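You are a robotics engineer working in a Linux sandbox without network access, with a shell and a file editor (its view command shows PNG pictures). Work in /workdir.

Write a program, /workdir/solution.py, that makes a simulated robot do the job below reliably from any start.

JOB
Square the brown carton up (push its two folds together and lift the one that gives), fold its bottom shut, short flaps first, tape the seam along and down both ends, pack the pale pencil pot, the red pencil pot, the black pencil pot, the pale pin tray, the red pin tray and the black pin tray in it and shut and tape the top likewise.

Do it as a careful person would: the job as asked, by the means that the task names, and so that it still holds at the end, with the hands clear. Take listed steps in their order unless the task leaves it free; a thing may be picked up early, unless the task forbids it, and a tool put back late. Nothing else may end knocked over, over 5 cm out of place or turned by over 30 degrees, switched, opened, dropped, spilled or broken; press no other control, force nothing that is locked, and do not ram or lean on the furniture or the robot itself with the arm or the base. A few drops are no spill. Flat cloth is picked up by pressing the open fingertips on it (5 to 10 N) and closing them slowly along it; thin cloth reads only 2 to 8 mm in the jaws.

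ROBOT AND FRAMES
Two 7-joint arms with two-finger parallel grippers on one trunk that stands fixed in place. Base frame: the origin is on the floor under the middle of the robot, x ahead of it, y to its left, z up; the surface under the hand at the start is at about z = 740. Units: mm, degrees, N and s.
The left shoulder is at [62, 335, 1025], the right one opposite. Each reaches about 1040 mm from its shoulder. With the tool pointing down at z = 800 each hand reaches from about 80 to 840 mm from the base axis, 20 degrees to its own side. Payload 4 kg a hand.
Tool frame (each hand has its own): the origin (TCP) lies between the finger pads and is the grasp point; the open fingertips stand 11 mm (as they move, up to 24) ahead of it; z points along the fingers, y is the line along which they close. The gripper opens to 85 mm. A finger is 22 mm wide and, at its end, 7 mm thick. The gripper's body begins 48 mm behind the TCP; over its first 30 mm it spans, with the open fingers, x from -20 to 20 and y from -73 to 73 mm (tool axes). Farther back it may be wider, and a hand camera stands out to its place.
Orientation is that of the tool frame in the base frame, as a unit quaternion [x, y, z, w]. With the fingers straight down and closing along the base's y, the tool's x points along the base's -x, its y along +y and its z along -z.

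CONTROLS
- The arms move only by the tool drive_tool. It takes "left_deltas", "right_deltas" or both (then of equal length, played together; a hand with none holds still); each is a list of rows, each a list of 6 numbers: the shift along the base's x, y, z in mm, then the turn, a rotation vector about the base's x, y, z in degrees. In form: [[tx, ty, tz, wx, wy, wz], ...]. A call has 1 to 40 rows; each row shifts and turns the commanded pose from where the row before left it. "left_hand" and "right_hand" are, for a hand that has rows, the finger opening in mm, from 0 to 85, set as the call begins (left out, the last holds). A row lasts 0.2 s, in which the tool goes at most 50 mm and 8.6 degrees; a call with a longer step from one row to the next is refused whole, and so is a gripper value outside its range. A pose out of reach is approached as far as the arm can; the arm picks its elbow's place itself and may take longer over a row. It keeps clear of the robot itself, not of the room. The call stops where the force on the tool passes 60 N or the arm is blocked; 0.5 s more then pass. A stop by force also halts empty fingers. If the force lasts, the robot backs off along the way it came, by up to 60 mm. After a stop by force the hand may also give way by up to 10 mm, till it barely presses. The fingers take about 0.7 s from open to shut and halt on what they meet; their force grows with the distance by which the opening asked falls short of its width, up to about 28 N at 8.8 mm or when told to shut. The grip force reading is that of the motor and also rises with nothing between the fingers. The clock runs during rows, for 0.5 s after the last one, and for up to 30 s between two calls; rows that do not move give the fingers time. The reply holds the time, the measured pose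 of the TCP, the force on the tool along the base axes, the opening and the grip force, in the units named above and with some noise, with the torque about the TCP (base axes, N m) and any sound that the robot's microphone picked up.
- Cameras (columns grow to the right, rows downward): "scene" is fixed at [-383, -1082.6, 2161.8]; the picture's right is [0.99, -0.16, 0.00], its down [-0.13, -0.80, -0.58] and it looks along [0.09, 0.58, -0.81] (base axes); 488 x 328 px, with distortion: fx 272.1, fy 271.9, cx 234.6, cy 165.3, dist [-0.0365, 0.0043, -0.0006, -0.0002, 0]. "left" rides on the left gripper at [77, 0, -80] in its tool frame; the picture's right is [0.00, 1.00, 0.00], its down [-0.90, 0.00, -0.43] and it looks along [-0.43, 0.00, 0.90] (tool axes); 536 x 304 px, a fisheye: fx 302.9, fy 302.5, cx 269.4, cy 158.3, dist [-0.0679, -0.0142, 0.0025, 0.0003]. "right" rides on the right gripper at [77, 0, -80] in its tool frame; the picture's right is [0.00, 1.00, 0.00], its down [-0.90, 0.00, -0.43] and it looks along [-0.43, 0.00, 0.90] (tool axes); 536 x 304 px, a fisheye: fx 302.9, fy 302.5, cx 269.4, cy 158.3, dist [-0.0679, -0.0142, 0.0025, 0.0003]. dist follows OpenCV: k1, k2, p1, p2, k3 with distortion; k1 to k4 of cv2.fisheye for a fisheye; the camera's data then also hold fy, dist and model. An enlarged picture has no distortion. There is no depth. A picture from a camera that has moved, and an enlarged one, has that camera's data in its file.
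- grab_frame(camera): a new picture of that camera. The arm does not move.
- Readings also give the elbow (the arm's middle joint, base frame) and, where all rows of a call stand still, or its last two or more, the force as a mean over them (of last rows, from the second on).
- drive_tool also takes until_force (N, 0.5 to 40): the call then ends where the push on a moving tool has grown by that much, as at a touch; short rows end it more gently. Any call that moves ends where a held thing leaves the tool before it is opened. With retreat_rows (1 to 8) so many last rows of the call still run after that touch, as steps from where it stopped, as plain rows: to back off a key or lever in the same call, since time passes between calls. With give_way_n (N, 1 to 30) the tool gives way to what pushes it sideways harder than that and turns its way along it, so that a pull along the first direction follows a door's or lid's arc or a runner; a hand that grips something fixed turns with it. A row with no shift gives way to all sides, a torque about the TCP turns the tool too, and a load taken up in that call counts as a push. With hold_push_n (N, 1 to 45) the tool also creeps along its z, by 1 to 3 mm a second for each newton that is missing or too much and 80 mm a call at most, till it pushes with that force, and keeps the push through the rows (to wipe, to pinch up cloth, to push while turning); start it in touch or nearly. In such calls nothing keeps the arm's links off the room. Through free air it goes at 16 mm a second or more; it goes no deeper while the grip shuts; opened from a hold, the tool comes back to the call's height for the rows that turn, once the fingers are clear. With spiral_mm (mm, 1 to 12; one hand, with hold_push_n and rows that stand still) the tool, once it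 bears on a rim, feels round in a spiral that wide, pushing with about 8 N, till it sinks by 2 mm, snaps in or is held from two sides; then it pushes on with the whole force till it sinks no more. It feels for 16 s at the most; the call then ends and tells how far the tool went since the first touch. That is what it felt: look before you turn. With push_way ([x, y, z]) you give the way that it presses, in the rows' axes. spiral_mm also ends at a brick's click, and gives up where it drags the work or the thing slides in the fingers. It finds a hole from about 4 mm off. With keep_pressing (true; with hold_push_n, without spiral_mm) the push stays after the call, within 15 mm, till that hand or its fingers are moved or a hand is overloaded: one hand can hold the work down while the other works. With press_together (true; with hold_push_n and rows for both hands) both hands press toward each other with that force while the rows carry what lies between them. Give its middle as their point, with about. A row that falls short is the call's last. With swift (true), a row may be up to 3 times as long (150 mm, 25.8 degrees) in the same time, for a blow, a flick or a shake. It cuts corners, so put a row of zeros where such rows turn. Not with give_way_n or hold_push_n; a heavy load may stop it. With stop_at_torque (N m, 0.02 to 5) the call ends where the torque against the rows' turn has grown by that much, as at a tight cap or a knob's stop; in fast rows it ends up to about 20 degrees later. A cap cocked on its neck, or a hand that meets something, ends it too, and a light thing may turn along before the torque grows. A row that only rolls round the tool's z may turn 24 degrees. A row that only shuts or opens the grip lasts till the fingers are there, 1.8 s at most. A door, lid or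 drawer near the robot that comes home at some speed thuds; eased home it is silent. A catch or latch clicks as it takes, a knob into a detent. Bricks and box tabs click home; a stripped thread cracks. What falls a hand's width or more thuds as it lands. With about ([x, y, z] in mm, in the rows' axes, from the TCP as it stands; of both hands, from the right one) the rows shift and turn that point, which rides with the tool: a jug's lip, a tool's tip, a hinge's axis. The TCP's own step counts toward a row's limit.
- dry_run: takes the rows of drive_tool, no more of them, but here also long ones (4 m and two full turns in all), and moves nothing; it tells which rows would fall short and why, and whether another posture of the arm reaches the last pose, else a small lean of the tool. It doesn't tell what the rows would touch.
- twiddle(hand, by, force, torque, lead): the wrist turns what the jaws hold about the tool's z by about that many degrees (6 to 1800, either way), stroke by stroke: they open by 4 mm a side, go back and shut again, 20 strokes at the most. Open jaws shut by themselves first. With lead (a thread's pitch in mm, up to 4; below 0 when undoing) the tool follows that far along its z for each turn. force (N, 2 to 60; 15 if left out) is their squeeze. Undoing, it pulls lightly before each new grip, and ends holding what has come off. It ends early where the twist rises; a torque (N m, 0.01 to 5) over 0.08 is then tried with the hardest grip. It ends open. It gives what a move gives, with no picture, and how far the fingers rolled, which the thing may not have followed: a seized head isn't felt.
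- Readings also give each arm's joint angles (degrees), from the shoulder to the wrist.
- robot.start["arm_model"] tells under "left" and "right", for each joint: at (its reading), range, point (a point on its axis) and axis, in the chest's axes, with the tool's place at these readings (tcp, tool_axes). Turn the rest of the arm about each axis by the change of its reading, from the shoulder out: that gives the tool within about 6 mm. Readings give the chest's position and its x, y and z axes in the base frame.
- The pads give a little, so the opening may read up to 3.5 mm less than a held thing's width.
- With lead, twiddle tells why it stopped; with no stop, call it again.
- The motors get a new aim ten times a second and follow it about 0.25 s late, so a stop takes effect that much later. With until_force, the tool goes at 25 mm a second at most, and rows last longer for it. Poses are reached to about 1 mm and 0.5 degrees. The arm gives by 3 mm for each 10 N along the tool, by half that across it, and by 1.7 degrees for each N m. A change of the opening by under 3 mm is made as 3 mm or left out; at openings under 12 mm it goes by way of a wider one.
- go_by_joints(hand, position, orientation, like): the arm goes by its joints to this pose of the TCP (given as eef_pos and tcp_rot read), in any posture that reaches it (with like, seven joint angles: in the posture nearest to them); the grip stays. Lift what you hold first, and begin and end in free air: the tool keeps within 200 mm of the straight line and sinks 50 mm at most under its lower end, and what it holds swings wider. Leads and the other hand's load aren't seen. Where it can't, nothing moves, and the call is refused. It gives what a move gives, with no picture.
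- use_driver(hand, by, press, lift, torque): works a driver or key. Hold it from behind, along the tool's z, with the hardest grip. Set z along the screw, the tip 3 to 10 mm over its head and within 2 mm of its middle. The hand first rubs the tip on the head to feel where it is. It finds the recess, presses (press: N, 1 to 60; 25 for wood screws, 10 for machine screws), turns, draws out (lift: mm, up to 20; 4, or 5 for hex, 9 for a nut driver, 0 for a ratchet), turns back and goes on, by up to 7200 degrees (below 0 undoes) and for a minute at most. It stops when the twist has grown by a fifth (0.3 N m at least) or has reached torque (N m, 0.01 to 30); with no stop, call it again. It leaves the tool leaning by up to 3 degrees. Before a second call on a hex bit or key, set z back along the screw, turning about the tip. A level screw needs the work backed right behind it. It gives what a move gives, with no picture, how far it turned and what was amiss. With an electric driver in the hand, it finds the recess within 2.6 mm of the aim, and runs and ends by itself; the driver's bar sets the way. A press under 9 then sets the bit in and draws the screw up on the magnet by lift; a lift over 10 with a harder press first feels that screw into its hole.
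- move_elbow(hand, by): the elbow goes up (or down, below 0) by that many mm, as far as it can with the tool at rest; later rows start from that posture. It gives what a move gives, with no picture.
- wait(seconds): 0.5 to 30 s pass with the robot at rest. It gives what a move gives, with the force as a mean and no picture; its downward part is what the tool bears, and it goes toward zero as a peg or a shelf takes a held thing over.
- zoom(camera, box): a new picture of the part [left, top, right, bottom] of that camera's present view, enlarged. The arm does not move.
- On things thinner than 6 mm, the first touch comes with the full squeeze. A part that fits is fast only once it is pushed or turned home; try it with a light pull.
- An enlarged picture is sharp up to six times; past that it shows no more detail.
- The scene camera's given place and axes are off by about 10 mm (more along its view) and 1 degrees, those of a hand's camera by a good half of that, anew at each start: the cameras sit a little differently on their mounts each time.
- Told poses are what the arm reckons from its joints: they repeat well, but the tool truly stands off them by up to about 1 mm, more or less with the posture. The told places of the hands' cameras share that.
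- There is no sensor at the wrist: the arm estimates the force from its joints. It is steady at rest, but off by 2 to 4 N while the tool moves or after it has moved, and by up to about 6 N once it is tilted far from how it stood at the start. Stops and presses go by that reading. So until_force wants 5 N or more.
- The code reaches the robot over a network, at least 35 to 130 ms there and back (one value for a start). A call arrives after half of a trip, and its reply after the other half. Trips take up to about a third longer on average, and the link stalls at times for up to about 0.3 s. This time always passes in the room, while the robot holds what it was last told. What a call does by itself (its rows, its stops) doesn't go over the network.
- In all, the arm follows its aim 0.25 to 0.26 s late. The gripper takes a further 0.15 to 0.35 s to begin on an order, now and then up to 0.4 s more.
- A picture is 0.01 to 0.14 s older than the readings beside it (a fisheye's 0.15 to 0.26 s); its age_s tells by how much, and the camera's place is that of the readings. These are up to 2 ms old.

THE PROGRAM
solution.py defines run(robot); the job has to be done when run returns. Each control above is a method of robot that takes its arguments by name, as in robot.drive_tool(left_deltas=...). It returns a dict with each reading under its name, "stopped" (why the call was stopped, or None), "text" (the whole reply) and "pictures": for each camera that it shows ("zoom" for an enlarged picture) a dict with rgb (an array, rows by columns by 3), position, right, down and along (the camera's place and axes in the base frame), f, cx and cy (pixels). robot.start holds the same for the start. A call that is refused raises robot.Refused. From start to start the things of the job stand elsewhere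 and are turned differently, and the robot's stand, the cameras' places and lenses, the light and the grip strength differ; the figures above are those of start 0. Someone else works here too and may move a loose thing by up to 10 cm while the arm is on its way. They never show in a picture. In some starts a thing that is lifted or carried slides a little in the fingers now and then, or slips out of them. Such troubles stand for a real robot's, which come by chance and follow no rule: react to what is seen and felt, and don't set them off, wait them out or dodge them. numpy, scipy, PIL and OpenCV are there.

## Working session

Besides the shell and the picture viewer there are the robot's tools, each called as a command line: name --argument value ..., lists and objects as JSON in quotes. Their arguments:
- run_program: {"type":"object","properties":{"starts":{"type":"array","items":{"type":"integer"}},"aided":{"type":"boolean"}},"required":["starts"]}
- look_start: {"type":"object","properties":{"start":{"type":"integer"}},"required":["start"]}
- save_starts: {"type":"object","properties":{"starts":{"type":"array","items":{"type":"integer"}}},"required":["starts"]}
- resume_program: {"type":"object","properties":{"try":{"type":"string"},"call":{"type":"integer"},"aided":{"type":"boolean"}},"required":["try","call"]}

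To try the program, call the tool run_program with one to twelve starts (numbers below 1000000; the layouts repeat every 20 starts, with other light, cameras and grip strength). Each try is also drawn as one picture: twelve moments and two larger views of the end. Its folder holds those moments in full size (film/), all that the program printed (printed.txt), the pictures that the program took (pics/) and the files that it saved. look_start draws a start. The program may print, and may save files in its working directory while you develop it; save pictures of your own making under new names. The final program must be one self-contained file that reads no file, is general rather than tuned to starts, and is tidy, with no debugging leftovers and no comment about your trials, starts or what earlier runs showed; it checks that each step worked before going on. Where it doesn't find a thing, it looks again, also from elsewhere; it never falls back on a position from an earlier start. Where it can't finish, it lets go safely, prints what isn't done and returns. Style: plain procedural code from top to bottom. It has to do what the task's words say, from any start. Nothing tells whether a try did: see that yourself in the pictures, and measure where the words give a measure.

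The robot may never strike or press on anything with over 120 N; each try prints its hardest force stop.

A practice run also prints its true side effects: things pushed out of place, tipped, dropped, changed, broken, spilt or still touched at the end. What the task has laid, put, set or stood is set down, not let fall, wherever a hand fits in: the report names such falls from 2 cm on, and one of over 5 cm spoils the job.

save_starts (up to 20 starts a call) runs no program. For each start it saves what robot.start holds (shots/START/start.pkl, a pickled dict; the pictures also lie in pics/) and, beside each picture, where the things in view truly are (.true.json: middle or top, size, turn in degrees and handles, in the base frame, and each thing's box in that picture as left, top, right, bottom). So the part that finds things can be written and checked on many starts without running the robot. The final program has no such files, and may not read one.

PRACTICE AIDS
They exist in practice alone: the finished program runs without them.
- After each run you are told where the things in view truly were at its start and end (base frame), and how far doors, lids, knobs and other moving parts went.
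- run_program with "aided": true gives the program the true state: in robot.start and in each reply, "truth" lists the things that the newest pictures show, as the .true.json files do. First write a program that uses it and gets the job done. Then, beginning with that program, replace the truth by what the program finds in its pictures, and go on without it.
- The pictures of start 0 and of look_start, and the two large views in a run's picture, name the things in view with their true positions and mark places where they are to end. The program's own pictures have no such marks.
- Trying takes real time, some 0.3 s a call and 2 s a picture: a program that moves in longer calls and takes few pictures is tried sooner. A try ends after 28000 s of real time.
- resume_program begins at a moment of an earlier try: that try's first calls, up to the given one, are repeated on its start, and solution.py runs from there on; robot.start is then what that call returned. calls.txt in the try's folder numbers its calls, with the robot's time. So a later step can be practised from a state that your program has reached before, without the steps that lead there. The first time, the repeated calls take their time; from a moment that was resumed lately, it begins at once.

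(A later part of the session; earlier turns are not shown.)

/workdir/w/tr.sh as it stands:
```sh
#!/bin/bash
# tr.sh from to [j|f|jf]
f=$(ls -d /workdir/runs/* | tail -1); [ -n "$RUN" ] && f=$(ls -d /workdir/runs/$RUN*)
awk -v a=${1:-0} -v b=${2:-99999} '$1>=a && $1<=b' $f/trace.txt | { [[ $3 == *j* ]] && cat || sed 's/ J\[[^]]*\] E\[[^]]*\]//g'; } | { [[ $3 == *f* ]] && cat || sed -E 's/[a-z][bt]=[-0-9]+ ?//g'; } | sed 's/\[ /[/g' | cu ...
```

run_program --starts '[0,2,4,5]' --aided true

```text
start 0: the program ran to its end; ended at 648 s after 233 calls; force stops 0; side effects: none; picture: runs/061_start0/film.png
truly, at the start (base frame, mm): brown carton middle [473.0, -307.0, 742.0], turned -105.0 degrees; pale pencil pot middle [357.0, 175.0, 775.0], turned 55.0 degrees; brown carton inside top [432.0, -296.0, 823.0], turned -105.0 degrees; red pencil pot middle [357.0, 45.0, 775.0], turned -108.0 degrees; black pencil pot middle [603.0, 117.0, 775.0], turned -4.0 degrees; pale pin tray middle [345.0, -67.0, 757.0], turned -99.0 degrees; red pin tray middle [484.0, -78.0, 757.0], turned -170.0 degrees; black pin tray middle [511.0, 44.0, 757.0], turned -16.0 degrees; brown carton left wall middle [481.0, -278.0, 748.0], turned to 2.0 degrees (shut 90.0, open 0.0); brown carton left bottom flap middle [399.0, -256.0, 748.0], turned to 0.0 degrees (shut 90.0, open 0.0); brown carton front bottom flap middle [387.0, -284.0, 742.0], turned to 0.0 degrees (shut 90.0, open 0.0); brown carton back wall middle [431.0, -462.0, 751.0], turned to 178.0 degrees (shut 90.0, open 0.0); brown carton back bottom flap middle [345.0, -438.0, 751.0], turned to 0.0 degrees (shut 90.0, open 0.0); brown carton left top flap middle [563.0, -301.0, 748.0], turned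 to 0.0 degrees (shut 90.0, open 0.0); brown carton front top flap middle [558.0, -331.0, 742.0], turned to 0.0 degrees (shut 90.0, open 0.0); brown carton back top flap middle [516.0, -485.0, 751.0], turned to 0.0 degrees (shut 90.0, open 0.0)
truly, at the end (base frame, mm): brown carton middle [331.0, -224.0, 869.0], turned -120.0 degrees; pale pencil pot middle [357.0, 175.0, 775.0], turned 55.0 degrees; brown carton inside top [402.0, -265.0, 911.0], turned -120.0 degrees; red pencil pot middle [357.0, 45.0, 775.0], turned -108.0 degrees; black pencil pot middle [603.0, 117.0, 775.0], turned -4.0 degrees; pale pin tray middle [345.0, -67.0, 757.0], turned -99.0 degrees; red pin tray middle [484.0, -78.0, 757.0], turned -170.0 degrees; black pin tray middle [511.0, 44.0, 757.0], turned -16.0 degrees; brown carton left wall middle [456.0, -171.0, 869.0], turned to 87.9 degrees (shut 90.0, open 0.0); brown carton right wall middle [344.0, -364.0, 869.0], turned to 87.9 degrees (shut 90.0, open 0.0); brown carton left bottom flap middle [435.0, -205.0, 915.0], turned to 88.2 degrees (shut 90.0, open 0.0); brown carton right bottom flap middle [366.0, -330.0, 914.0], turned to 88.7 degrees (shut 90.0, open 0.0); brown carton right top flap middle [344.0, -364.0, 784.0], turned to -0.0 degrees (shut 90.0, open 0.0); brown carton left top flap middle [456.0, -171.0, 784.0], turned to 0.0 degrees (shut 90.0, open 0.0); brown carton front bottom flap middle [350.0, -235.0, 951.0], turned to 33.5 degrees (shut 90.0, open 0.0); brown carton back bottom flap middle [442.0, -295.0, 942.0], turned to 52.5 degrees (shut 90.0, open 0.0)
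truly, parts that move: brown carton left wall turns from 90 (shut) to 0 (open) degrees: 2 at the start, 2 to 134.2 on the way, 87.9 at the end; brown carton left bottom flap turns from 90 (shut) to 0 (open) degrees: 0 at the start, 0 to 93.6 on the way, 88.2 at the end; brown carton front bottom flap turns from 90 (shut) to 0 (open) degrees: 0 at the start, 0 to 90.4 on the way, 33.5 at the end; brown carton back wall turns from 90 (shut) to 0 (open) degrees: 178 at the start, 45.8 to 178 on the way, 92.1 at the end; brown carton back bottom flap turns from 90 (shut) to 0 (open) degrees: 0 at the start, -3.4 to 90.3 on the way, 52.5 at the end; brown carton left top flap turns from 90 (shut) to 0 (open) degrees: 0 at the start, 0 to 0 on the way, 0 at the end; brown carton front top flap turns from 90 (shut) to 0 (open) degrees: 0 at the start, 0 to 9.6 on the way, 1.5 at the end; brown carton back top flap turns from 90 (shut) to 0 (open) degrees: 0 at the start, -1.6 to 7.7 on the way, -1.6 at the end
365 stand_upright:1144>carry:1133>move:268 the left hand did not get where it should right hand out of reach, approached as far as the arm can: row 1 (row 1: joint 4 at its end (1 is at the shoulder); short by 4.0 mm and 0.0 degrees)
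437 stand_upright:1144>carry:1133>move:268 the left hand did not get where it should right hand out of reach, approached as far as the arm can: row 1 (row 1: joint 4 at its end (1 is at the shoulder); short by 5.0 mm and 0.0 degrees)
505 stand_upright:1144>carry:1133>move:268 the left hand did not get where it should right hand out of reach, approached as far as the arm can: row 1 (row 1: joint 4 at its end (1 is at the shoulder); short by 6.0 mm and 0.0 degrees)
574 stand_upright:1144>carry:1133>move:268 the left hand did not get where it should right hand out of reach, approached as far as the arm can: row 1 (row 1: joint 4 at its end (1 is at the shoulder); short by 7.0 mm and 0.0 degrees)
648 stand_upright:1144>carry:1133>move:268 the left hand did not get where it should right hand out of reach, approached as far as the arm can: row 1 (row 1: joint 4 at its end (1 is at the shoulder); short by 5.0 mm and 0.0 degrees)
648 mishap:1429  right hand out of reach, approached as far as the arm can: row 1 (row 1: joint 4 at its end (1 is at the shoulder); short by 5.0 mm and 0.0 degrees)

start 2: the program ran to its end; ended at 306 s after 120 calls; force stops 0; side effects: tape gun is still touched; picture: runs/061_start2/film.png
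truly, at the start (base frame, mm): brown carton middle [504.0, -306.0, 742.0], turned -107.0 degrees; pale pencil pot middle [535.0, -93.0, 775.0], turned 177.0 degrees; brown carton inside top [464.0, -294.0, 823.0], turned -107.0 degrees; red pencil pot middle [612.0, -90.0, 775.0], turned -3.0 degrees; black pencil pot middle [374.0, 14.0, 775.0], turned -6.0 degrees; pale pin tray middle [432.0, -80.0, 757.0], turned -145.0 degrees; red pin tray middle [495.0, 113.0, 757.0], turned 23.0 degrees; black pin tray middle [646.0, 167.0, 757.0], turned 43.0 degrees; brown carton left bottom flap middle [432.0, -253.0, 748.0], turned to 0.0 degrees (shut 90.0, open 0.0); brown carton left wall middle [513.0, -277.0, 748.0], turned to 2.0 degrees (shut 90.0, open 0.0); brown carton front bottom flap middle [419.0, -280.0, 742.0], turned to 0.0 degrees (shut 90.0, open 0.0); brown carton left top flap middle [594.0, -301.0, 748.0], turned to 0.0 degrees (shut 90.0, open 0.0); brown carton front top flap middle [590.0, -331.0, 742.0], turned to 0.0 degrees (shut 90.0, open 0.0); brown carton back bottom flap middle [374.0, -434.0, 751.0], turned to 0.0 degrees (shut 90.0, open 0.0); brown carton back wall middle [459.0, -459.0, 751.0], turned to 178.0 degrees (shut 90.0, open 0.0); brown carton back top flap middle [544.0, -484.0, 751.0], turned to 0.0 degrees (shut 90.0, open 0.0)
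truly, at the end (base frame, mm): brown carton middle [329.0, -318.0, 869.0], turned -81.0 degrees; pale pencil pot middle [535.0, -93.0, 775.0], turned 177.0 degrees; brown carton inside top [410.0, -305.0, 911.0], turned -81.0 degrees; red pencil pot middle [612.0, -90.0, 775.0], turned -3.0 degrees; black pencil pot middle [374.0, 14.0, 775.0], turned -6.0 degrees; pale pin tray middle [432.0, -80.0, 757.0], turned -145.0 degrees; red pin tray middle [495.0, 113.0, 757.0], turned 23.0 degrees; black pin tray middle [646.0, 167.0, 757.0], turned 43.0 degrees; red tape gun middle [454.0, -515.0, 1166.0], turned 94.0 degrees; brown carton right bottom flap middle [421.0, -375.0, 913.0], turned to 89.7 degrees (shut 90.0, open 0.0); peen hammer middle [378.0, 562.0, 788.0], turned -90.0 degrees; brown carton right wall middle [428.0, -415.0, 869.0], turned to 90.2 degrees (shut 90.0, open 0.0); brown carton back bottom flap middle [450.0, -298.0, 917.0], turned to 89.6 degrees (shut 90.0, open 0.0); brown carton front bottom flap middle [369.0, -312.0, 917.0], turned to 89.7 degrees (shut 90.0, open 0.0); paper label middle [596.0, 570.0, 816.0], turned -90.0 degrees; brown carton back wall middle [490.0, -291.0, 869.0], turned to 89.8 degrees (shut 90.0, open 0.0)
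truly, parts that move: brown carton left bottom flap turns from 90 (shut) to 0 (open) degrees: 0 at the start, 0 to 93.9 on the way, 89.7 at the end; brown carton left wall turns from 90 (shut) to 0 (open) degrees: 2 at the start, 2 to 134.3 on the way, 90.2 at the end; brown carton front bottom flap turns from 90 (shut) to 0 (open) degrees: 0 at the start, 0 to 90.5 on the way, 89.7 at the end; brown carton left top flap turns from 90 (shut) to 0 (open) degrees: 0 at the start, 0 to 0 on the way, 0 at the end; brown carton front top flap turns from 90 (shut) to 0 (open) degrees: 0 at the start, 0 to 2.7 on the way, 2.7 at the end; brown carton back bottom flap turns from 90 (shut) to 0 (open) degrees: 0 at the start, -4.7 to 90.3 on the way, 89.6 at the end; brown carton back wall turns from 90 (shut) to 0 (open) degrees: 178 at the start, 45.7 to 178 on the way, 89.8 at the end; brown carton back top flap turns from 90 (shut) to 0 (open) degrees: 0 at the start, -0.9 to 1.4 on the way, -0.9 at the end
283 tape_seam:1254>roll:1240>move:260 stopped in row 40 (right hand): the arm was blocked; the commanded pose is now the measured one heard: rip, rip, rip
293 withdraw:1324>stand_by:331>travel:319>move:268 the left hand did not get where it should
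298 withdraw:1324>stand_by:331>travel:319>move:268 the left hand did not get where it should
302 withdraw:1324>stand_by:331>travel:319>move:268 the left hand did not get where it should
306 withdraw:1324>stand_by:331>travel:319>move:268 the left hand did not get where it should
306 mishap:1429

start 4: the program ran to its end; ended at 144 s after 55 calls; force stops 0; side effects: none; picture: runs/061_start4/film.png
truly, at the start (base frame, mm): brown carton middle [381.0, -76.0, 742.0], turned -74.0 degrees; pale pencil pot middle [309.0, 294.0, 775.0], turned -42.0 degrees; brown carton inside top [341.0, -88.0, 823.0], turned -74.0 degrees; red pencil pot middle [541.0, 389.0, 775.0], turned 91.0 degrees; black pencil pot middle [590.0, 230.0, 775.0], turned 129.0 degrees; pale pin tray middle [363.0, 117.0, 757.0], turned -155.0 degrees; red pin tray middle [448.0, 236.0, 757.0], turned 152.0 degrees; black pin tray middle [553.0, 86.0, 757.0], turned -90.0 degrees; leaflet middle [732.0, -130.0, 873.0], turned -83.0 degrees; brown carton back top flap middle [511.0, -205.0, 751.0], turned to 0.0 degrees (shut 90.0, open 0.0); brown carton front top flap middle [466.0, -51.0, 742.0], turned to 0.0 degrees (shut 90.0, open 0.0); brown carton left top flap middle [454.0, -23.0, 748.0], turned to 0.0 degrees (shut 90.0, open 0.0); brown carton back wall middle [426.0, -230.0, 751.0], turned to 178.0 degrees (shut 90.0, open 0.0); brown carton left wall middle [373.0, -47.0, 748.0], turned to 2.0 degrees (shut 90.0, open 0.0); brown carton back bottom flap middle [341.0, -254.0, 751.0], turned to 0.0 degrees (shut 90.0, open 0.0); brown carton front bottom flap middle [296.0, -101.0, 742.0], turned to 0.0 degrees (shut 90.0, open 0.0)
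truly, at the end (base frame, mm): brown carton middle [401.0, -150.0, 742.0], turned -73.0 degrees; pale pencil pot middle [309.0, 294.0, 775.0], turned -42.0 degrees; red pencil pot middle [541.0, 389.0, 775.0], turned 91.0 degrees; black pencil pot middle [590.0, 230.0, 775.0], turned 129.0 degrees; pale pin tray middle [363.0, 117.0, 757.0], turned -155.0 degrees; red pin tray middle [448.0, 236.0, 757.0], turned 152.0 degrees; black pin tray middle [553.0, 86.0, 757.0], turned -90.0 degrees; brown carton back wall middle [412.0, -186.0, 901.0], turned to 103.6 degrees (shut 90.0, open 0.0); brown carton back top flap middle [497.0, -160.0, 901.0], turned to 0.0 degrees (shut 90.0, open 0.0); brown carton back bottom flap middle [327.0, -212.0, 901.0], turned to 0.0 degrees (shut 90.0, open 0.0); brown carton right wall middle [439.0, -275.0, 821.0], turned to 76.4 degrees (shut 90.0, open 0.0); brown carton left wall middle [374.0, -61.0, 822.0], turned to 76.4 degrees (shut 90.0, open 0.0); brown carton right top flap middle [520.0, -250.0, 821.0], turned to -0.0 degrees (shut 90.0, open 0.0); brown carton right bottom flap middle [357.0, -300.0, 821.0], turned to -0.0 degrees (shut 90.0, open 0.0); brown carton left top flap middle [455.0, -36.0, 822.0], turned to 0.0 degrees (shut 90.0, open 0.0); brown carton left bottom flap middle [292.0, -86.0, 822.0], turned to 0.0 degrees (shut 90.0, open 0.0)
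truly, parts that move: brown carton back top flap turns from 90 (shut) to 0 (open) degrees: 0 at the start, 0 to 0 on the way, 0 at the end; brown carton front top flap turns from 90 (shut) to 0 (open) degrees: 0 at the start, 0 to 0 on the way, 0 at the end; brown carton left top flap turns from 90 (shut) to 0 (open) degrees: 0 at the start, 0 to 0 on the way, 0 at the end; brown carton back wall turns from 90 (shut) to 0 (open) degrees: 178 at the start, 45.4 to 178 on the way, 103.6 at the end; brown carton left wall turns from 90 (shut) to 0 (open) degrees: 2 at the start, 2 to 134.6 on the way, 76.4 at the end; brown carton back bottom flap turns from 90 (shut) to 0 (open) degrees: 0 at the start, 0 to 0 on the way, 0 at the end; brown carton front bottom flap turns from 90 (shut) to 0 (open) degrees: 0 at the start, 0 to 0 on the way, 0 at the end; brown carton left bottom flap turns from 90 (shut) to 0 (open) degrees: 0 at the start, 0 to 0 on the way, 0 at the end
138 stand_bottom_up:1138>carry:1131>descend:274>move:268 the left hand did not get where it should left hand out of reach, approached as far as the arm can: row 5 (row 5: joint 1, 4 at its end (1 is at the shoulder); short by 6.0 mm and 0.0 degrees)
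140 withdraw:1321>move:268 the right hand did not get where it should
141 withdraw:1321>move:268 the right hand did not get where it should
143 withdraw:1321>move:268 the right hand did not get where it should
144 withdraw:1321>move:268 the right hand did not get where it should
144 mishap:1429

start 5: the program ran to its end; ended at 265 s after 114 calls; force stops 0; side effects: none; picture: runs/061_start5/film.png
truly, at the start (base frame, mm): brown carton middle [373.0, -55.0, 742.0], turned -90.0 degrees; pale pencil pot middle [498.0, 364.0, 775.0], turned 46.0 degrees; brown carton inside top [331.0, -55.0, 823.0], turned -90.0 degrees; red pencil pot middle [409.0, 317.0, 775.0], turned 32.0 degrees; black pencil pot middle [312.0, 293.0, 775.0], turned 23.0 degrees; pale pin tray middle [268.0, 160.0, 757.0], turned -118.0 degrees; red pin tray middle [415.0, 140.0, 757.0], turned -15.0 degrees; black pin tray middle [583.0, 216.0, 757.0], turned 24.0 degrees; brown carton left wall middle [373.0, -25.0, 748.0], turned to 2.0 degrees (shut 90.0, open 0.0); brown carton left bottom flap middle [288.0, -25.0, 748.0], turned to 0.0 degrees (shut 90.0, open 0.0); brown carton left top flap middle [458.0, -25.0, 748.0], turned to 0.0 degrees (shut 90.0, open 0.0); brown carton front bottom flap middle [284.0, -55.0, 742.0], turned to 0.0 degrees (shut 90.0, open 0.0); brown carton front top flap middle [462.0, -55.0, 742.0], turned to 0.0 degrees (shut 90.0, open 0.0); brown carton back wall middle [373.0, -215.0, 751.0], turned to 178.0 degrees (shut 90.0, open 0.0); brown carton back bottom flap middle [284.0, -215.0, 751.0], turned to 0.0 degrees (shut 90.0, open 0.0); brown carton back top flap middle [462.0, -215.0, 751.0], turned to 0.0 degrees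 (shut 90.0, open 0.0)
truly, at the end (base frame, mm): brown carton middle [373.0, -55.0, 742.0], turned -90.0 degrees; pale pencil pot middle [498.0, 364.0, 775.0], turned 46.0 degrees; brown carton inside top [331.0, -55.0, 823.0], turned -90.0 degrees; red pencil pot middle [409.0, 317.0, 775.0], turned 32.0 degrees; pale pin tray middle [268.0, 160.0, 757.0], turned -118.0 degrees; red pin tray middle [415.0, 140.0, 757.0], turned -15.0 degrees; black pin tray middle [583.0, 216.0, 757.0], turned 24.0 degrees; brown carton left wall middle [373.0, -25.0, 748.0], turned to 2.0 degrees (shut 90.0, open 0.0); brown carton right wall middle [373.0, -245.0, 745.0], turned to 2.0 degrees (shut 90.0, open 0.0); brown carton back wall middle [373.0, -215.0, 751.0], turned to 178.0 degrees (shut 90.0, open 0.0); brown carton left bottom flap middle [288.0, -25.0, 748.0], turned to 0.0 degrees (shut 90.0, open 0.0); brown carton left top flap middle [458.0, -25.0, 748.0], turned to 0.0 degrees (shut 90.0, open 0.0); brown carton right bottom flap middle [288.0, -245.0, 745.0], turned to -0.0 degrees (shut 90.0, open 0.0); brown carton right top flap middle [458.0, -245.0, 745.0], turned to -0.0 degrees (shut 90.0, open 0.0); brown carton back bottom flap middle [284.0, -215.0, 751.0], turned to 0.0 degrees (shut 90.0, open 0.0); brown carton back top flap middle [462.0, -215.0, 751.0], turned to 0.0 degrees (shut 90.0, open 0.0)
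truly, parts that move: brown carton left wall turns from 90 (shut) to 0 (open) degrees: 2 at the start, 2 to 2 on the way, 2 at the end; brown carton left bottom flap turns from 90 (shut) to 0 (open) degrees: 0 at the start, 0 to 0 on the way, 0 at the end; brown carton left top flap turns from 90 (shut) to 0 (open) degrees: 0 at the start, 0 to 0 on the way, 0 at the end; brown carton front bottom flap turns from 90 (shut) to 0 (open) degrees: 0 at the start, 0 to 0 on the way, 0 at the end; brown carton front top flap turns from 90 (shut) to 0 (open) degrees: 0 at the start, 0 to 0 on the way, 0 at the end; brown carton back wall turns from 90 (shut) to 0 (open) degrees: 178 at the start, 178 to 178 on the way, 178 at the end; brown carton back bottom flap turns from 90 (shut) to 0 (open) degrees: 0 at the start, 0 to 0 on the way, 0 at the end; brown carton back top flap turns from 90 (shut) to 0 (open) degrees: 0 at the start, 0 to 0 on the way, 0 at the end
66 square_up:1107 the flat carton is no longer between the hands
101 square_up:1107 the flat carton is no longer between the hands
155 square_up:1107 the flat carton is no longer between the hands
209 square_up:1107 the flat carton is no longer between the hands
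265 square_up:1107 the flat carton is no longer between the hands
265 mishap:1429
```

```bash
cd /workdir; grep -A14 "^5 tape" runs/061_start0/log.txt | cut -c1-130; RUN=061_start0 w/tr.sh 0 9999 | grep "tape_seam" | sed -n '6,20p' | cut -c1-170; echo; RUN=061_start2 w/tr.sh 270 290 j | cut -c1-200; grep "flat carton" runs/061_start5/log.txt | head -4 | cut -c1-100
```

```text
5 tape its bottom t 219.8
  224 tape gun [ 487.2 -699.2   23.8] 0.94 err [-0.8  0.8  0.8]
  226 tape gun [ 487.9 -699.4   24.3] 0.86 err [-0.1  0.6  1.3]
  242 grip [3.9 0.2 0.1 0.3 0.5 0.7] 1.00 true centre [0.9 0.5 0.2] handle [ 0.6 -0.5 -0.8]
  264 roll  1.00 F [ 0.6  8.4 22.6] [  2.6 -12.7  -3.2]
  277 grip [-8.8 -0.5 -8.8  0.7 18.8 -1.6] 0.94 true centre [ 5.1 -1.5  4. ] handle [  7.6  -0.4 -17.5]
  284 roll  0.00 F [-3.2  4.  18.3] [ 0.3 -6.8  0.3]
  288 roll  0.00 F [-6.7  7.6 20. ] [ 5.3 -7.2  6.8]
  291 roll  0.00 F [ 1.1 -1.1 16.7] [-1.9  3.3  9.9]
  294 snap  0.00 F [ 0.9  0.4 17.1] [-0.2  1.4 -1.6]
  311 grip [-14.1   0.1   9.3  -0.3 -19.4   0.5] 1.00 true centre [ 2.  -0.7 -0.1] handle [ 2.1 -0.5 -0.8]
  319 tape gun [ 490.2 -697.    25. ] 0.88 err [-0.8  2.   1. ]
  325 inverted carton [ 401 -267 -120    2   90   90   90   90    0    0    0    1] 0.98 err [0.8 0.9 0. ] fb=34 lb=88 bb=52 rb=89
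6 stand it upright t 324.8
  358 inverted carton [ 401 -264 -120    2   90   90   86   90    1   -2    1    1] 0.93 err [0.6 3.  0. ] lb=88 rb=89 fb=34 bb=52
250.7 tape_seam:27 L[412 -274 932] F[3 3 20] g88 |lw=89 [337 -346 869] y-83 t90 [453 -622 1066] y99 t89
252.2 tape_seam:28 R[450 -611 1003] F[1 1 -3] g22 |lw=89 [338 -346 869] y-83 t90 [451 -601 954] y97 t90
254.8 tape_seam:29 R[445 -581 1004] F[0 -10 -5] g22 |lw=89 [338 -346 869] y-83 t90 [447 -574 954] y97 t90
263.3 tape_seam:30 R[433 -473 1073] F[4 -12 -3] g41 |lw=89 [334 -344 869] y-84 t90 [429 -496 1021] y-152 t72 heard: rip, rip, snap
264.4 tape_seam:30 R[431 -461 1073] F[3 -13 -3] g43 |lw=89 [331 -340 869] y-86 t90 [427 -486 1022] y-144 t69
266.1 tape_seam:31 L[410 -272 970] F[0 0 0] g85 |lw=88 [332 -238 869] y-114 t90 [400 -449 1017] y152 t61 STOP stopped in row 6 (left hand): the held thing left the tool;
266.9 tape_seam:31 L[410 -270 974] F[1 -1 -1] g85 |lw=88 [332 -238 869] y-114 t90 [400 -449 1017] y152 t61
268.4 tape_seam:32 L[433 -265 976] F[0 -1 1] g4 |lw=88 [333 -237 869] y-115 t90 [400 -449 1017] y152 t61 STOP stopped in row 5 (left hand): the held thing left the tool;
271.0 tape_seam:32 L[479 -254 953] F[-1 -1 4] g0 |lw=88 [334 -237 869] y-115 t90 [400 -449 1017] y151 t61
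272.9 tape_seam:33 L[481 -254 940] F[-1 0 18] g0 |lw=88 [337 -238 869] y-115 t90 [400 -449 1017] y151 t61
275.9 tape_seam:34 R[400 -217 1072] F[-1 -4 -7] g22 |lw=88 [342 -222 869] y-121 t90 [378 -272 1051] y-121 t70
276.7 tape_seam:35 R[400 -217 1071] F[-1 -4 -7] g22 |lw=88 [342 -222 869] y-121 t90 [378 -272 1051] y-121 t70
283.5 tape_seam:37 R[396 -91 1059] F[0 -7 0] g24 |lw=88 [341 -219 869] y-122 t90 [403 -155 1043] y-85 t88
284.9 tape_seam:38 R[396 -91 1059] F[1 -7 1] g24 |lw=88 [341 -219 869] y-122 t90 [403 -155 1043] y-85 t88
288.1 tape_seam:39 R[395 -68 1035] F[5 -7 7] g26 |lw=88 [338 -217 869] y-122 t90 [406 -133 1028] y-79 t97

270.4 tape_seam:27 L[403 -270 930] F[0 1 21] g88 J[27 49 -50 84 44 30 -7] E[342 195 1307] |lw=89 [332 -348 869] y-80 t90 [461 -618 1064] y103 t89
271.9 tape_seam:28 R[456 -608 1005] F[0 -1 -5] g22 J[-93 90 -123 90 57 84 172] E[21 -749 1028] |lw=89 [332 -348 869] y-80 t90 [456 -596 954] y101 t89
274.5 tape_seam:29 R[450 -580 1007] F[2 -11 -4] g22 J[-94 90 -124 98 59 81 167] E[12 -748 1034] |lw=89 [332 -348 869] y-80 t90 [450 -571 955] y101 t90
283.4 tape_seam:30 R[449 -514 1095] F[0 -1 -4] g22 J[-95 75 -131 108 61 75 151] E[11 -733 1136] |lw=90 [330 -318 869] y-81 t90 [453 -516 1050] y101 t88 heard: rip, rip, rip STOP stopped in row 40 (rig
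284.8 withdraw:6 L[410 -266 960] F[0 -1 0] g85 J[26 47 -52 82 42 34 -5] E[335 205 1318] R[450 -514 1125] F[-1 0 -6] g22 J[-94 72 -133 103 59 77 152] E[16 -728 1156] |lw=90 [329 -318 869] y-81 t90 [454
286.6 withdraw:7 L[410 -266 1103] F[0 -2 1] g85 J[26 41 -60 65 34 55 3] E[308 219 1346] R[450 -515 1125] F[-1 0 -6] g22 J[-94 72 -133 103 59 77 152] E[16 -728 1156] |lw=90 [329 -318 869] y-81 t90 [454
287.4 stand_by:4 L[410 -266 1102] F[0 -2 1] g85 J[26 41 -60 65 34 55 3] E[309 219 1346] |lw=90 [329 -318 869] y-81 t90 [454 -516 1076] y94 t90
  64 flat carton [ 371.6 -133.5  -89.9] 0.63 
  66 flat carton [ 373.  -133.5  -91.4] 0.51 
!! 66 square_up:1107 the flat carton is no longer between the hands
  92 flat carton [ 373.4 -134.2  -90.1] 0.80 
```

```bash
cd /workdir; ls; wc -l s/*.py; cat s/a_head.py s/b_move.py
```

```text
pics
runs
s
s_bak1
shots
solution.py
start0
w
  116 s/a_head.py
  215 s/b_move.py
  272 s/c_see.py
  283 s/d_plan.py
   76 s/dev.py
  488 s/e_job.py
 1450 total
"""Square a flat carton up, tape its bottom, pack six things in it and tape its top.

Units are mm, degrees and N in the robot's base frame. A pose is (position, rotation matrix).
The carton's own axes are u (along the seam, from its left end to its right end), v (across
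the seam, away from the robot) and UP.
"""
from bisect import insort
from itertools import product
from types import SimpleNamespace

import cv2
import numpy as np
from scipy.optimize import least_squares
from scipy.spatial import ConvexHull
from scipy.spatial.transform import Rotation

HANDS = ('left', 'right')
SIDE = {'left': -1, 'right': 1}        # the end of the carton, along u, that each hand works at
UP = np.array([0.0, 0.0, 1.0])
TABLE = 740.0
SHOULDER = {'left': np.array([60.0, 332, 1025]), 'right': np.array([60.0, -332, 1025])}
WRIST, REACH = 310, 715                # the wrist's distance behind the TCP, and at most from the shoulder
MAST = np.array([-60.0, 0.0])          # the post that stands behind and between the arms

POT, TRAY = (52, 52, 70), (80, 52, 34)
ITEMS = {'pale pencil pot': POT, 'red pencil pot': POT, 'black pencil pot': POT,
         'pale pin tray': TRAY, 'red pin tray': TRAY, 'black pin tray': TRAY}

# The carton's outer half sizes, and the length of its flaps.
HALF_LENGTH, HALF_WIDTH, HALF_HEIGHT, FLAP = 113.0, 83.0, 48.0, 82.0
SURE = 0.6                             # the share of an outline that pictures must bear out
SQUARED = ('lying carton', 'inverted carton', 'upright carton')

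# The tape gun's own frame: x from the handle to the nose, z along the roll's axle.
GUN_HEIGHT = TABLE + 29
ROLLER = np.array([141.5, -50.5, 0.0])
HUB = np.array([37.5, 8.5, 25.0])

# A hand camera in its tool's frame: place, and axes right, down, along as columns.
CAMERA_AT = np.array([77.0, 0.0, -80.0])
CAMERA_AXES = np.array([[0, 1, 0], [-0.9027, 0, -0.4302], [-0.4302, 0, 0.9027]]).T

now = SimpleNamespace()                # the robot, its last readings and what is known of the scene


class Failed(Exception):
    """A step did not work and cannot be put right."""


# ---------------------------------------------------------------- geometry

def sin(degrees):
    return np.sin(np.radians(degrees))


def cos(degrees):
    return np.cos(np.radians(degrees))


def unit(vector):
    return np.asarray(vector, float) / np.linalg.norm(vector)


def turn(axis, degrees):
    return Rotation.from_rotvec(unit(axis) * degrees, degrees=True).as_matrix()


def spin(rotation_vector):
    return Rotation.from_rotvec(rotation_vector, degrees=True).as_matrix()


def turn_between(first, second):
    return Rotation.from_matrix(second @ first.T).as_rotvec(degrees=True)


def heading(yaw):
    """The level axes u and v of a thing that is turned by yaw."""
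    return np.array([cos(yaw), sin(yaw), 0.0]), np.array([-sin(yaw), cos(yaw), 0.0])


def tool_axes(fingers, camera_side):
    """The tool's rotation, from the way its fingers point and the side its camera is on."""
    z = unit(fingers)
    x = unit(camera_side - z * (camera_side @ z))
    return np.column_stack([x, np.cross(z, x), z])


def shifted(pose, shift):
    return pose[0] + shift, pose[1]


def block(x, y, z):
    return np.array(list(product(x, y, z)), float)


def drum(x, y, radius, z):
    angles = np.arange(0, 360, 15)
    return np.array([(x + radius * cos(a), y + radius * sin(a), h) for a in angles for h in z])


def tip_reach(gap):
    """How far the fingertips stand ahead of the TCP."""
    return np.interp(gap, [0, 40, 50, 70, 85], [24, 22.7, 22.3, 17, 11])


def hand_blocks(gap):
    """The hand's bulk in the tool frame: fingers, body, camera and wrist."""
    tip, inner = tip_reach(gap), gap / 2
    blocks = []
    for s in (-1, 1):
        blocks += [block((-11, 11), (s * inner, s * (inner + 8)), (tip - 24, tip)),
                   block((-14, 14), (s * inner, s * (inner + 15)), (tip - 40, tip - 24)),
                   block((-20, 20), (s * inner, s * min(73, inner + 36)), (tip - 56, tip - 40)),
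                   block((-20, 20), (0, s * min(73, inner + 62)), (-85, tip - 56))]
    return blocks + [block((-36, 36), (-36, 36), (-135, -75)), block((-56, 99), (-18, 18), (-124, -86)),
                     block((-40, 78), (-47, 47), (-160, -135)), block((-44, 44), (-44, 44), (-330, -160))]


# ---------------------------------------------------------------- the arms' kinematics

def read_arms(start):
    chest = np.array(start['chest position'])
    now.arm = {}
    for hand in HANDS:
        model = start['arm_model'][hand]
        axes = np.array([unit(axis) for axis in model['axis']])
        now.arm[hand] = SimpleNamespace(
            at=np.array(model['at']), range=np.array(model['range']), points=np.array(model['point']) + chest,
            axes=axes, cross=[np.cross(np.eye(3), axis) for axis in axes], tcp=np.array(model['tcp']) + chest,
            tool=Rotation.from_matrix(np.array(model['tool_axes']).T).as_matrix())


def forward(hand, postures):
    """For each posture: the tool's position and rotation, and the joints' points and axes."""
    arm, points, axes = now.arm[hand], [], []
    sines, cosines = sin(postures - arm.at)[..., None, None], cos(postures - arm.at)[..., None, None]
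    rotation, shift = np.tile(np.eye(3), (len(postures), 1, 1)), 0
    for i, cross in enumerate(arm.cross):
        points.append(rotation @ arm.points[i] + shift)
        axes.append(rotation @ arm.axes[i])
        rotation = rotation @ (np.eye(3) + sines[:, i] * cross + (1 - cosines[:, i]) * (cross @ cross))
        shift = points[i] - rotation @ arm.points[i]
    return rotation @ arm.tcp + shift, rotation @ arm.tool, np.stack(points, 1), np.stack(axes, 1)


def inverse(hand, postures, pose, rounds):
    """Bend each posture toward the pose. Returns them, how far each misses it, and the elbows."""
    for _ in range(rounds):
        position, rotation, points, axes = forward(hand, postures)
        error = np.hstack([pose[0] - position,
                           300 * Rotation.from_matrix(pose[1] @ rotation.transpose(0, 2, 1)).as_rotvec()])
        miss = np.linalg.norm(error, axis=1)
        if miss.max() < 0.5:
            break
        levers = np.concatenate([np.cross(axes, position[:, None] - points), 300 * axes], axis=2)
        error *= np.minimum(1, 120 / (miss + 1e-9))[:, None]
        step = levers @ np.linalg.solve(levers.transpose(0, 2, 1) @ levers + 100 * np.eye(6), error[..., None])
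        postures = postures + np.degrees(step[..., 0])
    return postures, miss, points[:, 3]


def in_steps(path, step, swing):
    poses = path[:1]
    for position, rotation in path[1:]:
        start, rotation_vector = poses[-1], turn_between(poses[-1][1], rotation)
        count = int(max(np.linalg.norm(position - start[0]) / step, np.linalg.norm(rotation_vector) / swing)) + 1
        poses += [(start[0] + (position - start[0]) * k / count, spin(rotation_vector * k / count) @ start[1])
                  for k in range(1, count + 1)]
    return poses


def strain(hand, postures, path):
    """How awkward the path is at its worst, from each posture: joint limits, reach, a low elbow."""
    worst, limits = 0, now.arm[hand].range
    for pose in in_steps(path, 70, 18):
        postures, miss, elbow = inverse(hand, postures, pose, 5)
        room = np.minimum(postures - limits[:, 0], limits[:, 1] - postures)
        cost = (np.maximum(0, 22 - room) ** 2).sum(1) / 50 + np.minimum(miss, 100) * (miss > 1)
        cost += (np.maximum(0, 1150 - elbow[:, 2]) / 50) ** 2 + (1450 - elbow[:, 2]) / 300
        cost += (postures[:, 2] / 120) ** 2 + (np.maximum(0, 200 + SIDE[hand] * elbow[:, 1]) / 90) ** 2
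        cost += (np.maximum(0, 220 - np.linalg.norm(elbow[:, :2] - MAST, axis=1)) / 25) ** 2
        worst = np.maximum(worst, cost)
    return worst


def best_posture(hand, path):
    """The joint angles to begin the path with, and their strain."""
    bearing = SIDE[hand] * np.degrees(np.arctan2(path[0][0][1] + SIDE[hand] * 330, path[0][0][0] - 60))
    seeds = np.array([[bearing + 0.8 * swivel, 30, swivel, 90, twist, 70, 0]
                      for swivel in range(-90, 91, 20) for twist in (0, 90, -90)], float)
    postures, miss, _ = inverse(hand, seeds, path[0], 35)
    postures = np.vstack([postures[miss < 1], postures[miss < 1] * [1, 1, 1, 1, 1, -1, 1] + [0, 0, 0, 0, 180, 0, 180]])
    postures = (postures + 180) % 360 - 180
    limits = now.arm[hand].range
    postures = postures[((postures > limits[:, 0]) & (postures < limits[:, 1])).all(1)]
    if not len(postures):
        return None, 200
    costs = strain(hand, postures, path)
    return postures[costs.argmin()], costs.min()


# ---------------------------------------------------------------- moving

def command(control, **arguments):
    now.last = getattr(now.robot, control)(**arguments)
    return now.last['stopped']


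def pose_of(hand):
    return np.array(now.last[hand + '_eef_pos'], float), Rotation.from_quat(now.last[hand + '_tcp_rot']).as_matrix()


def gap_of(hand):
    return now.last[hand + '_finger_gap']


def force_on(hand):
    return np.array(now.last[hand + '_force'], float)


def check_hold():
    """Fingers that have come shut have lost what they held."""
    if now.held and gap_of(now.holder) < (12 if now.held == 'tape gun' else 1.5):
        lost, now.held = now.held, None
        raise Failed(f'the {lost} has slipped out of the fingers')


def rows_to(ways, step, swing):
    """Rows that take the hands through their waypoints together, and the waypoint of each row."""
    rows, legs, at = {hand: [] for hand in ways}, [], dict(now.aim)
    for leg, poses in enumerate(zip(*ways.values())):
        deltas = [np.r_[pose[0] - at[hand][0], turn_between(at[hand][1], pose[1])] for hand, pose in zip(ways, poses)]
        count = int(max(max(np.linalg.norm(d[:3]) / step, np.linalg.norm(d[3:]) / swing) for d in deltas)) + 1
        for hand, delta in zip(ways, deltas):
            rows[hand] += [(delta / count).tolist()] * count
        legs += [leg] * count
        at = dict(zip(ways, poses))
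    return rows, legs


def move(ways, gaps={}, step=45, swing=8, rest=0, give=6, touch=None):
    """Drive the hands through their waypoints; they must end within give mm of the last.
    With touch they stop where they meet that force, and the result tells if they did."""
    rows, legs = rows_to(ways, step, swing)
    options = {hand + '_hand': gap for hand, gap in gaps.items()} | ({'until_force': touch} if touch else {})
    for first in range(0, len(legs) + rest, 40):
        began = now.last['time']
        stopped = command('drive_tool', **options,
                          **{hand + '_deltas': (rows[hand] + [[0] * 6] * rest)[first:first + 40] for hand in ways})
        now.heard += now.last['text']
        if stopped:
            now.aim.update({hand: pose_of(hand) for hand in ways})
        check_hold()
        if stopped and 'left the tool' in stopped:
            leg = legs[min(first + max(0, int((now.last['time'] - began - 1) / 0.2)), len(legs) - 1)]
            return move({hand: way[leg:] for hand, way in ways.items()}, gaps, step, swing, rest, give, touch)
        if stopped and touch:
            return True
        if stopped:
            raise Failed(stopped)
    missed = []
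    for hand, way in ways.items():
        position, rotation = pose_of(hand)
        if np.linalg.norm(position - way[-1][0]) > give or np.linalg.norm(turn_between(rotation, way[-1][1])) > give / 2:
            missed.append(hand)
        now.aim[hand] = (position, rotation) if hand + ' hand out of reach' in now.last['text'] else way[-1]
    if missed:
        raise Failed(f'the {missed[0]} hand did not get where it should')
    return False


def descend(ways, step=5):
    """Move on to where nothing should be in the way."""
    if move(ways, step=step, rest=1, touch=8):
        raise Failed('something is in the way of the fingers')


def set_fingers(hand, gap):
    move({hand: [now.aim[hand]]}, {hand: gap}, rest=6, give=20)


def raised(hand, pose, height):
    """The pose lifted to the height, and drawn toward the shoulder where the arm would not reach it there."""
    if pose[0][2] >= height:
        return pose
    pose = shifted(pose, UP * (height - pose[0][2]))
    wrist = pose[0] - WRIST * pose[1][:, 2] - SHOULDER[hand]
    level = wrist * [1, 1, 0]
    return shifted(pose, -unit(level) * max(0, np.linalg.norm(level) - np.sqrt(max(0, REACH ** 2 - wrist[2] ** 2))))


def change_posture(hand, pose, posture, splits=2):
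    """Go to the pose by the joints; where no way is found, by way of a posture halfway there."""
    try:
        stopped = command('go_by_joints', hand=hand, position=pose[0].tolist(), like=posture.tolist(),
                          orientation=Rotation.from_matrix(pose[1]).as_quat().tolist())
    except now.robot.Refused:
        if splits:
            halfway = (posture + np.array([now.last[hand + '_joint angles']])) / 2
            middle = (pose[0] + pose_of(hand)[0]) / 2 + 40 * UP, forward(hand, halfway)[1][0]
            change_posture(hand, middle, inverse(hand, halfway, middle, 20)[0][0], splits - 1)
            change_posture(hand, pose, posture, splits - 1)
        return
    now.aim[hand] = pose_of(hand)
    check_hold()
    if stopped:
        raise Failed(stopped)


def travel(paths, gap=None, height=1090):
    """Take the hands over everything to the start of their paths, in postures that suit the rest."""
    move({hand: [raised(hand, now.aim[hand], height)] for hand in paths}, give=60)
    for hand, path in paths.items():
        path = [raised(hand, path[0], height)] + path
        posture, cost = best_posture(hand, path)
        direct = strain(hand, np.array([now.last[hand + '_joint angles']]), [now.aim[hand]] + path)[0]
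        if posture is not None and direct > cost + 2:
            change_posture(hand, path[0], posture)
    move({hand: [raised(hand, path[0], height), path[0]] for hand, path in paths.items()},
         {hand: gap for hand in paths if gap is not None and not (now.held and hand == now.holder)}, rest=1)


def other(hand):
    return HANDS[hand == 'left']


def stand_by(hand):
    """Take the hand out of the other's way."""
    pose = np.array([340.0, -700 * SIDE[hand], 1100]), tool_axes(-UP, np.array([1.0, 0, 0]))
    if np.linalg.norm(now.aim[hand][0] - pose[0]) > 20:
        travel({hand: [pose]})
```

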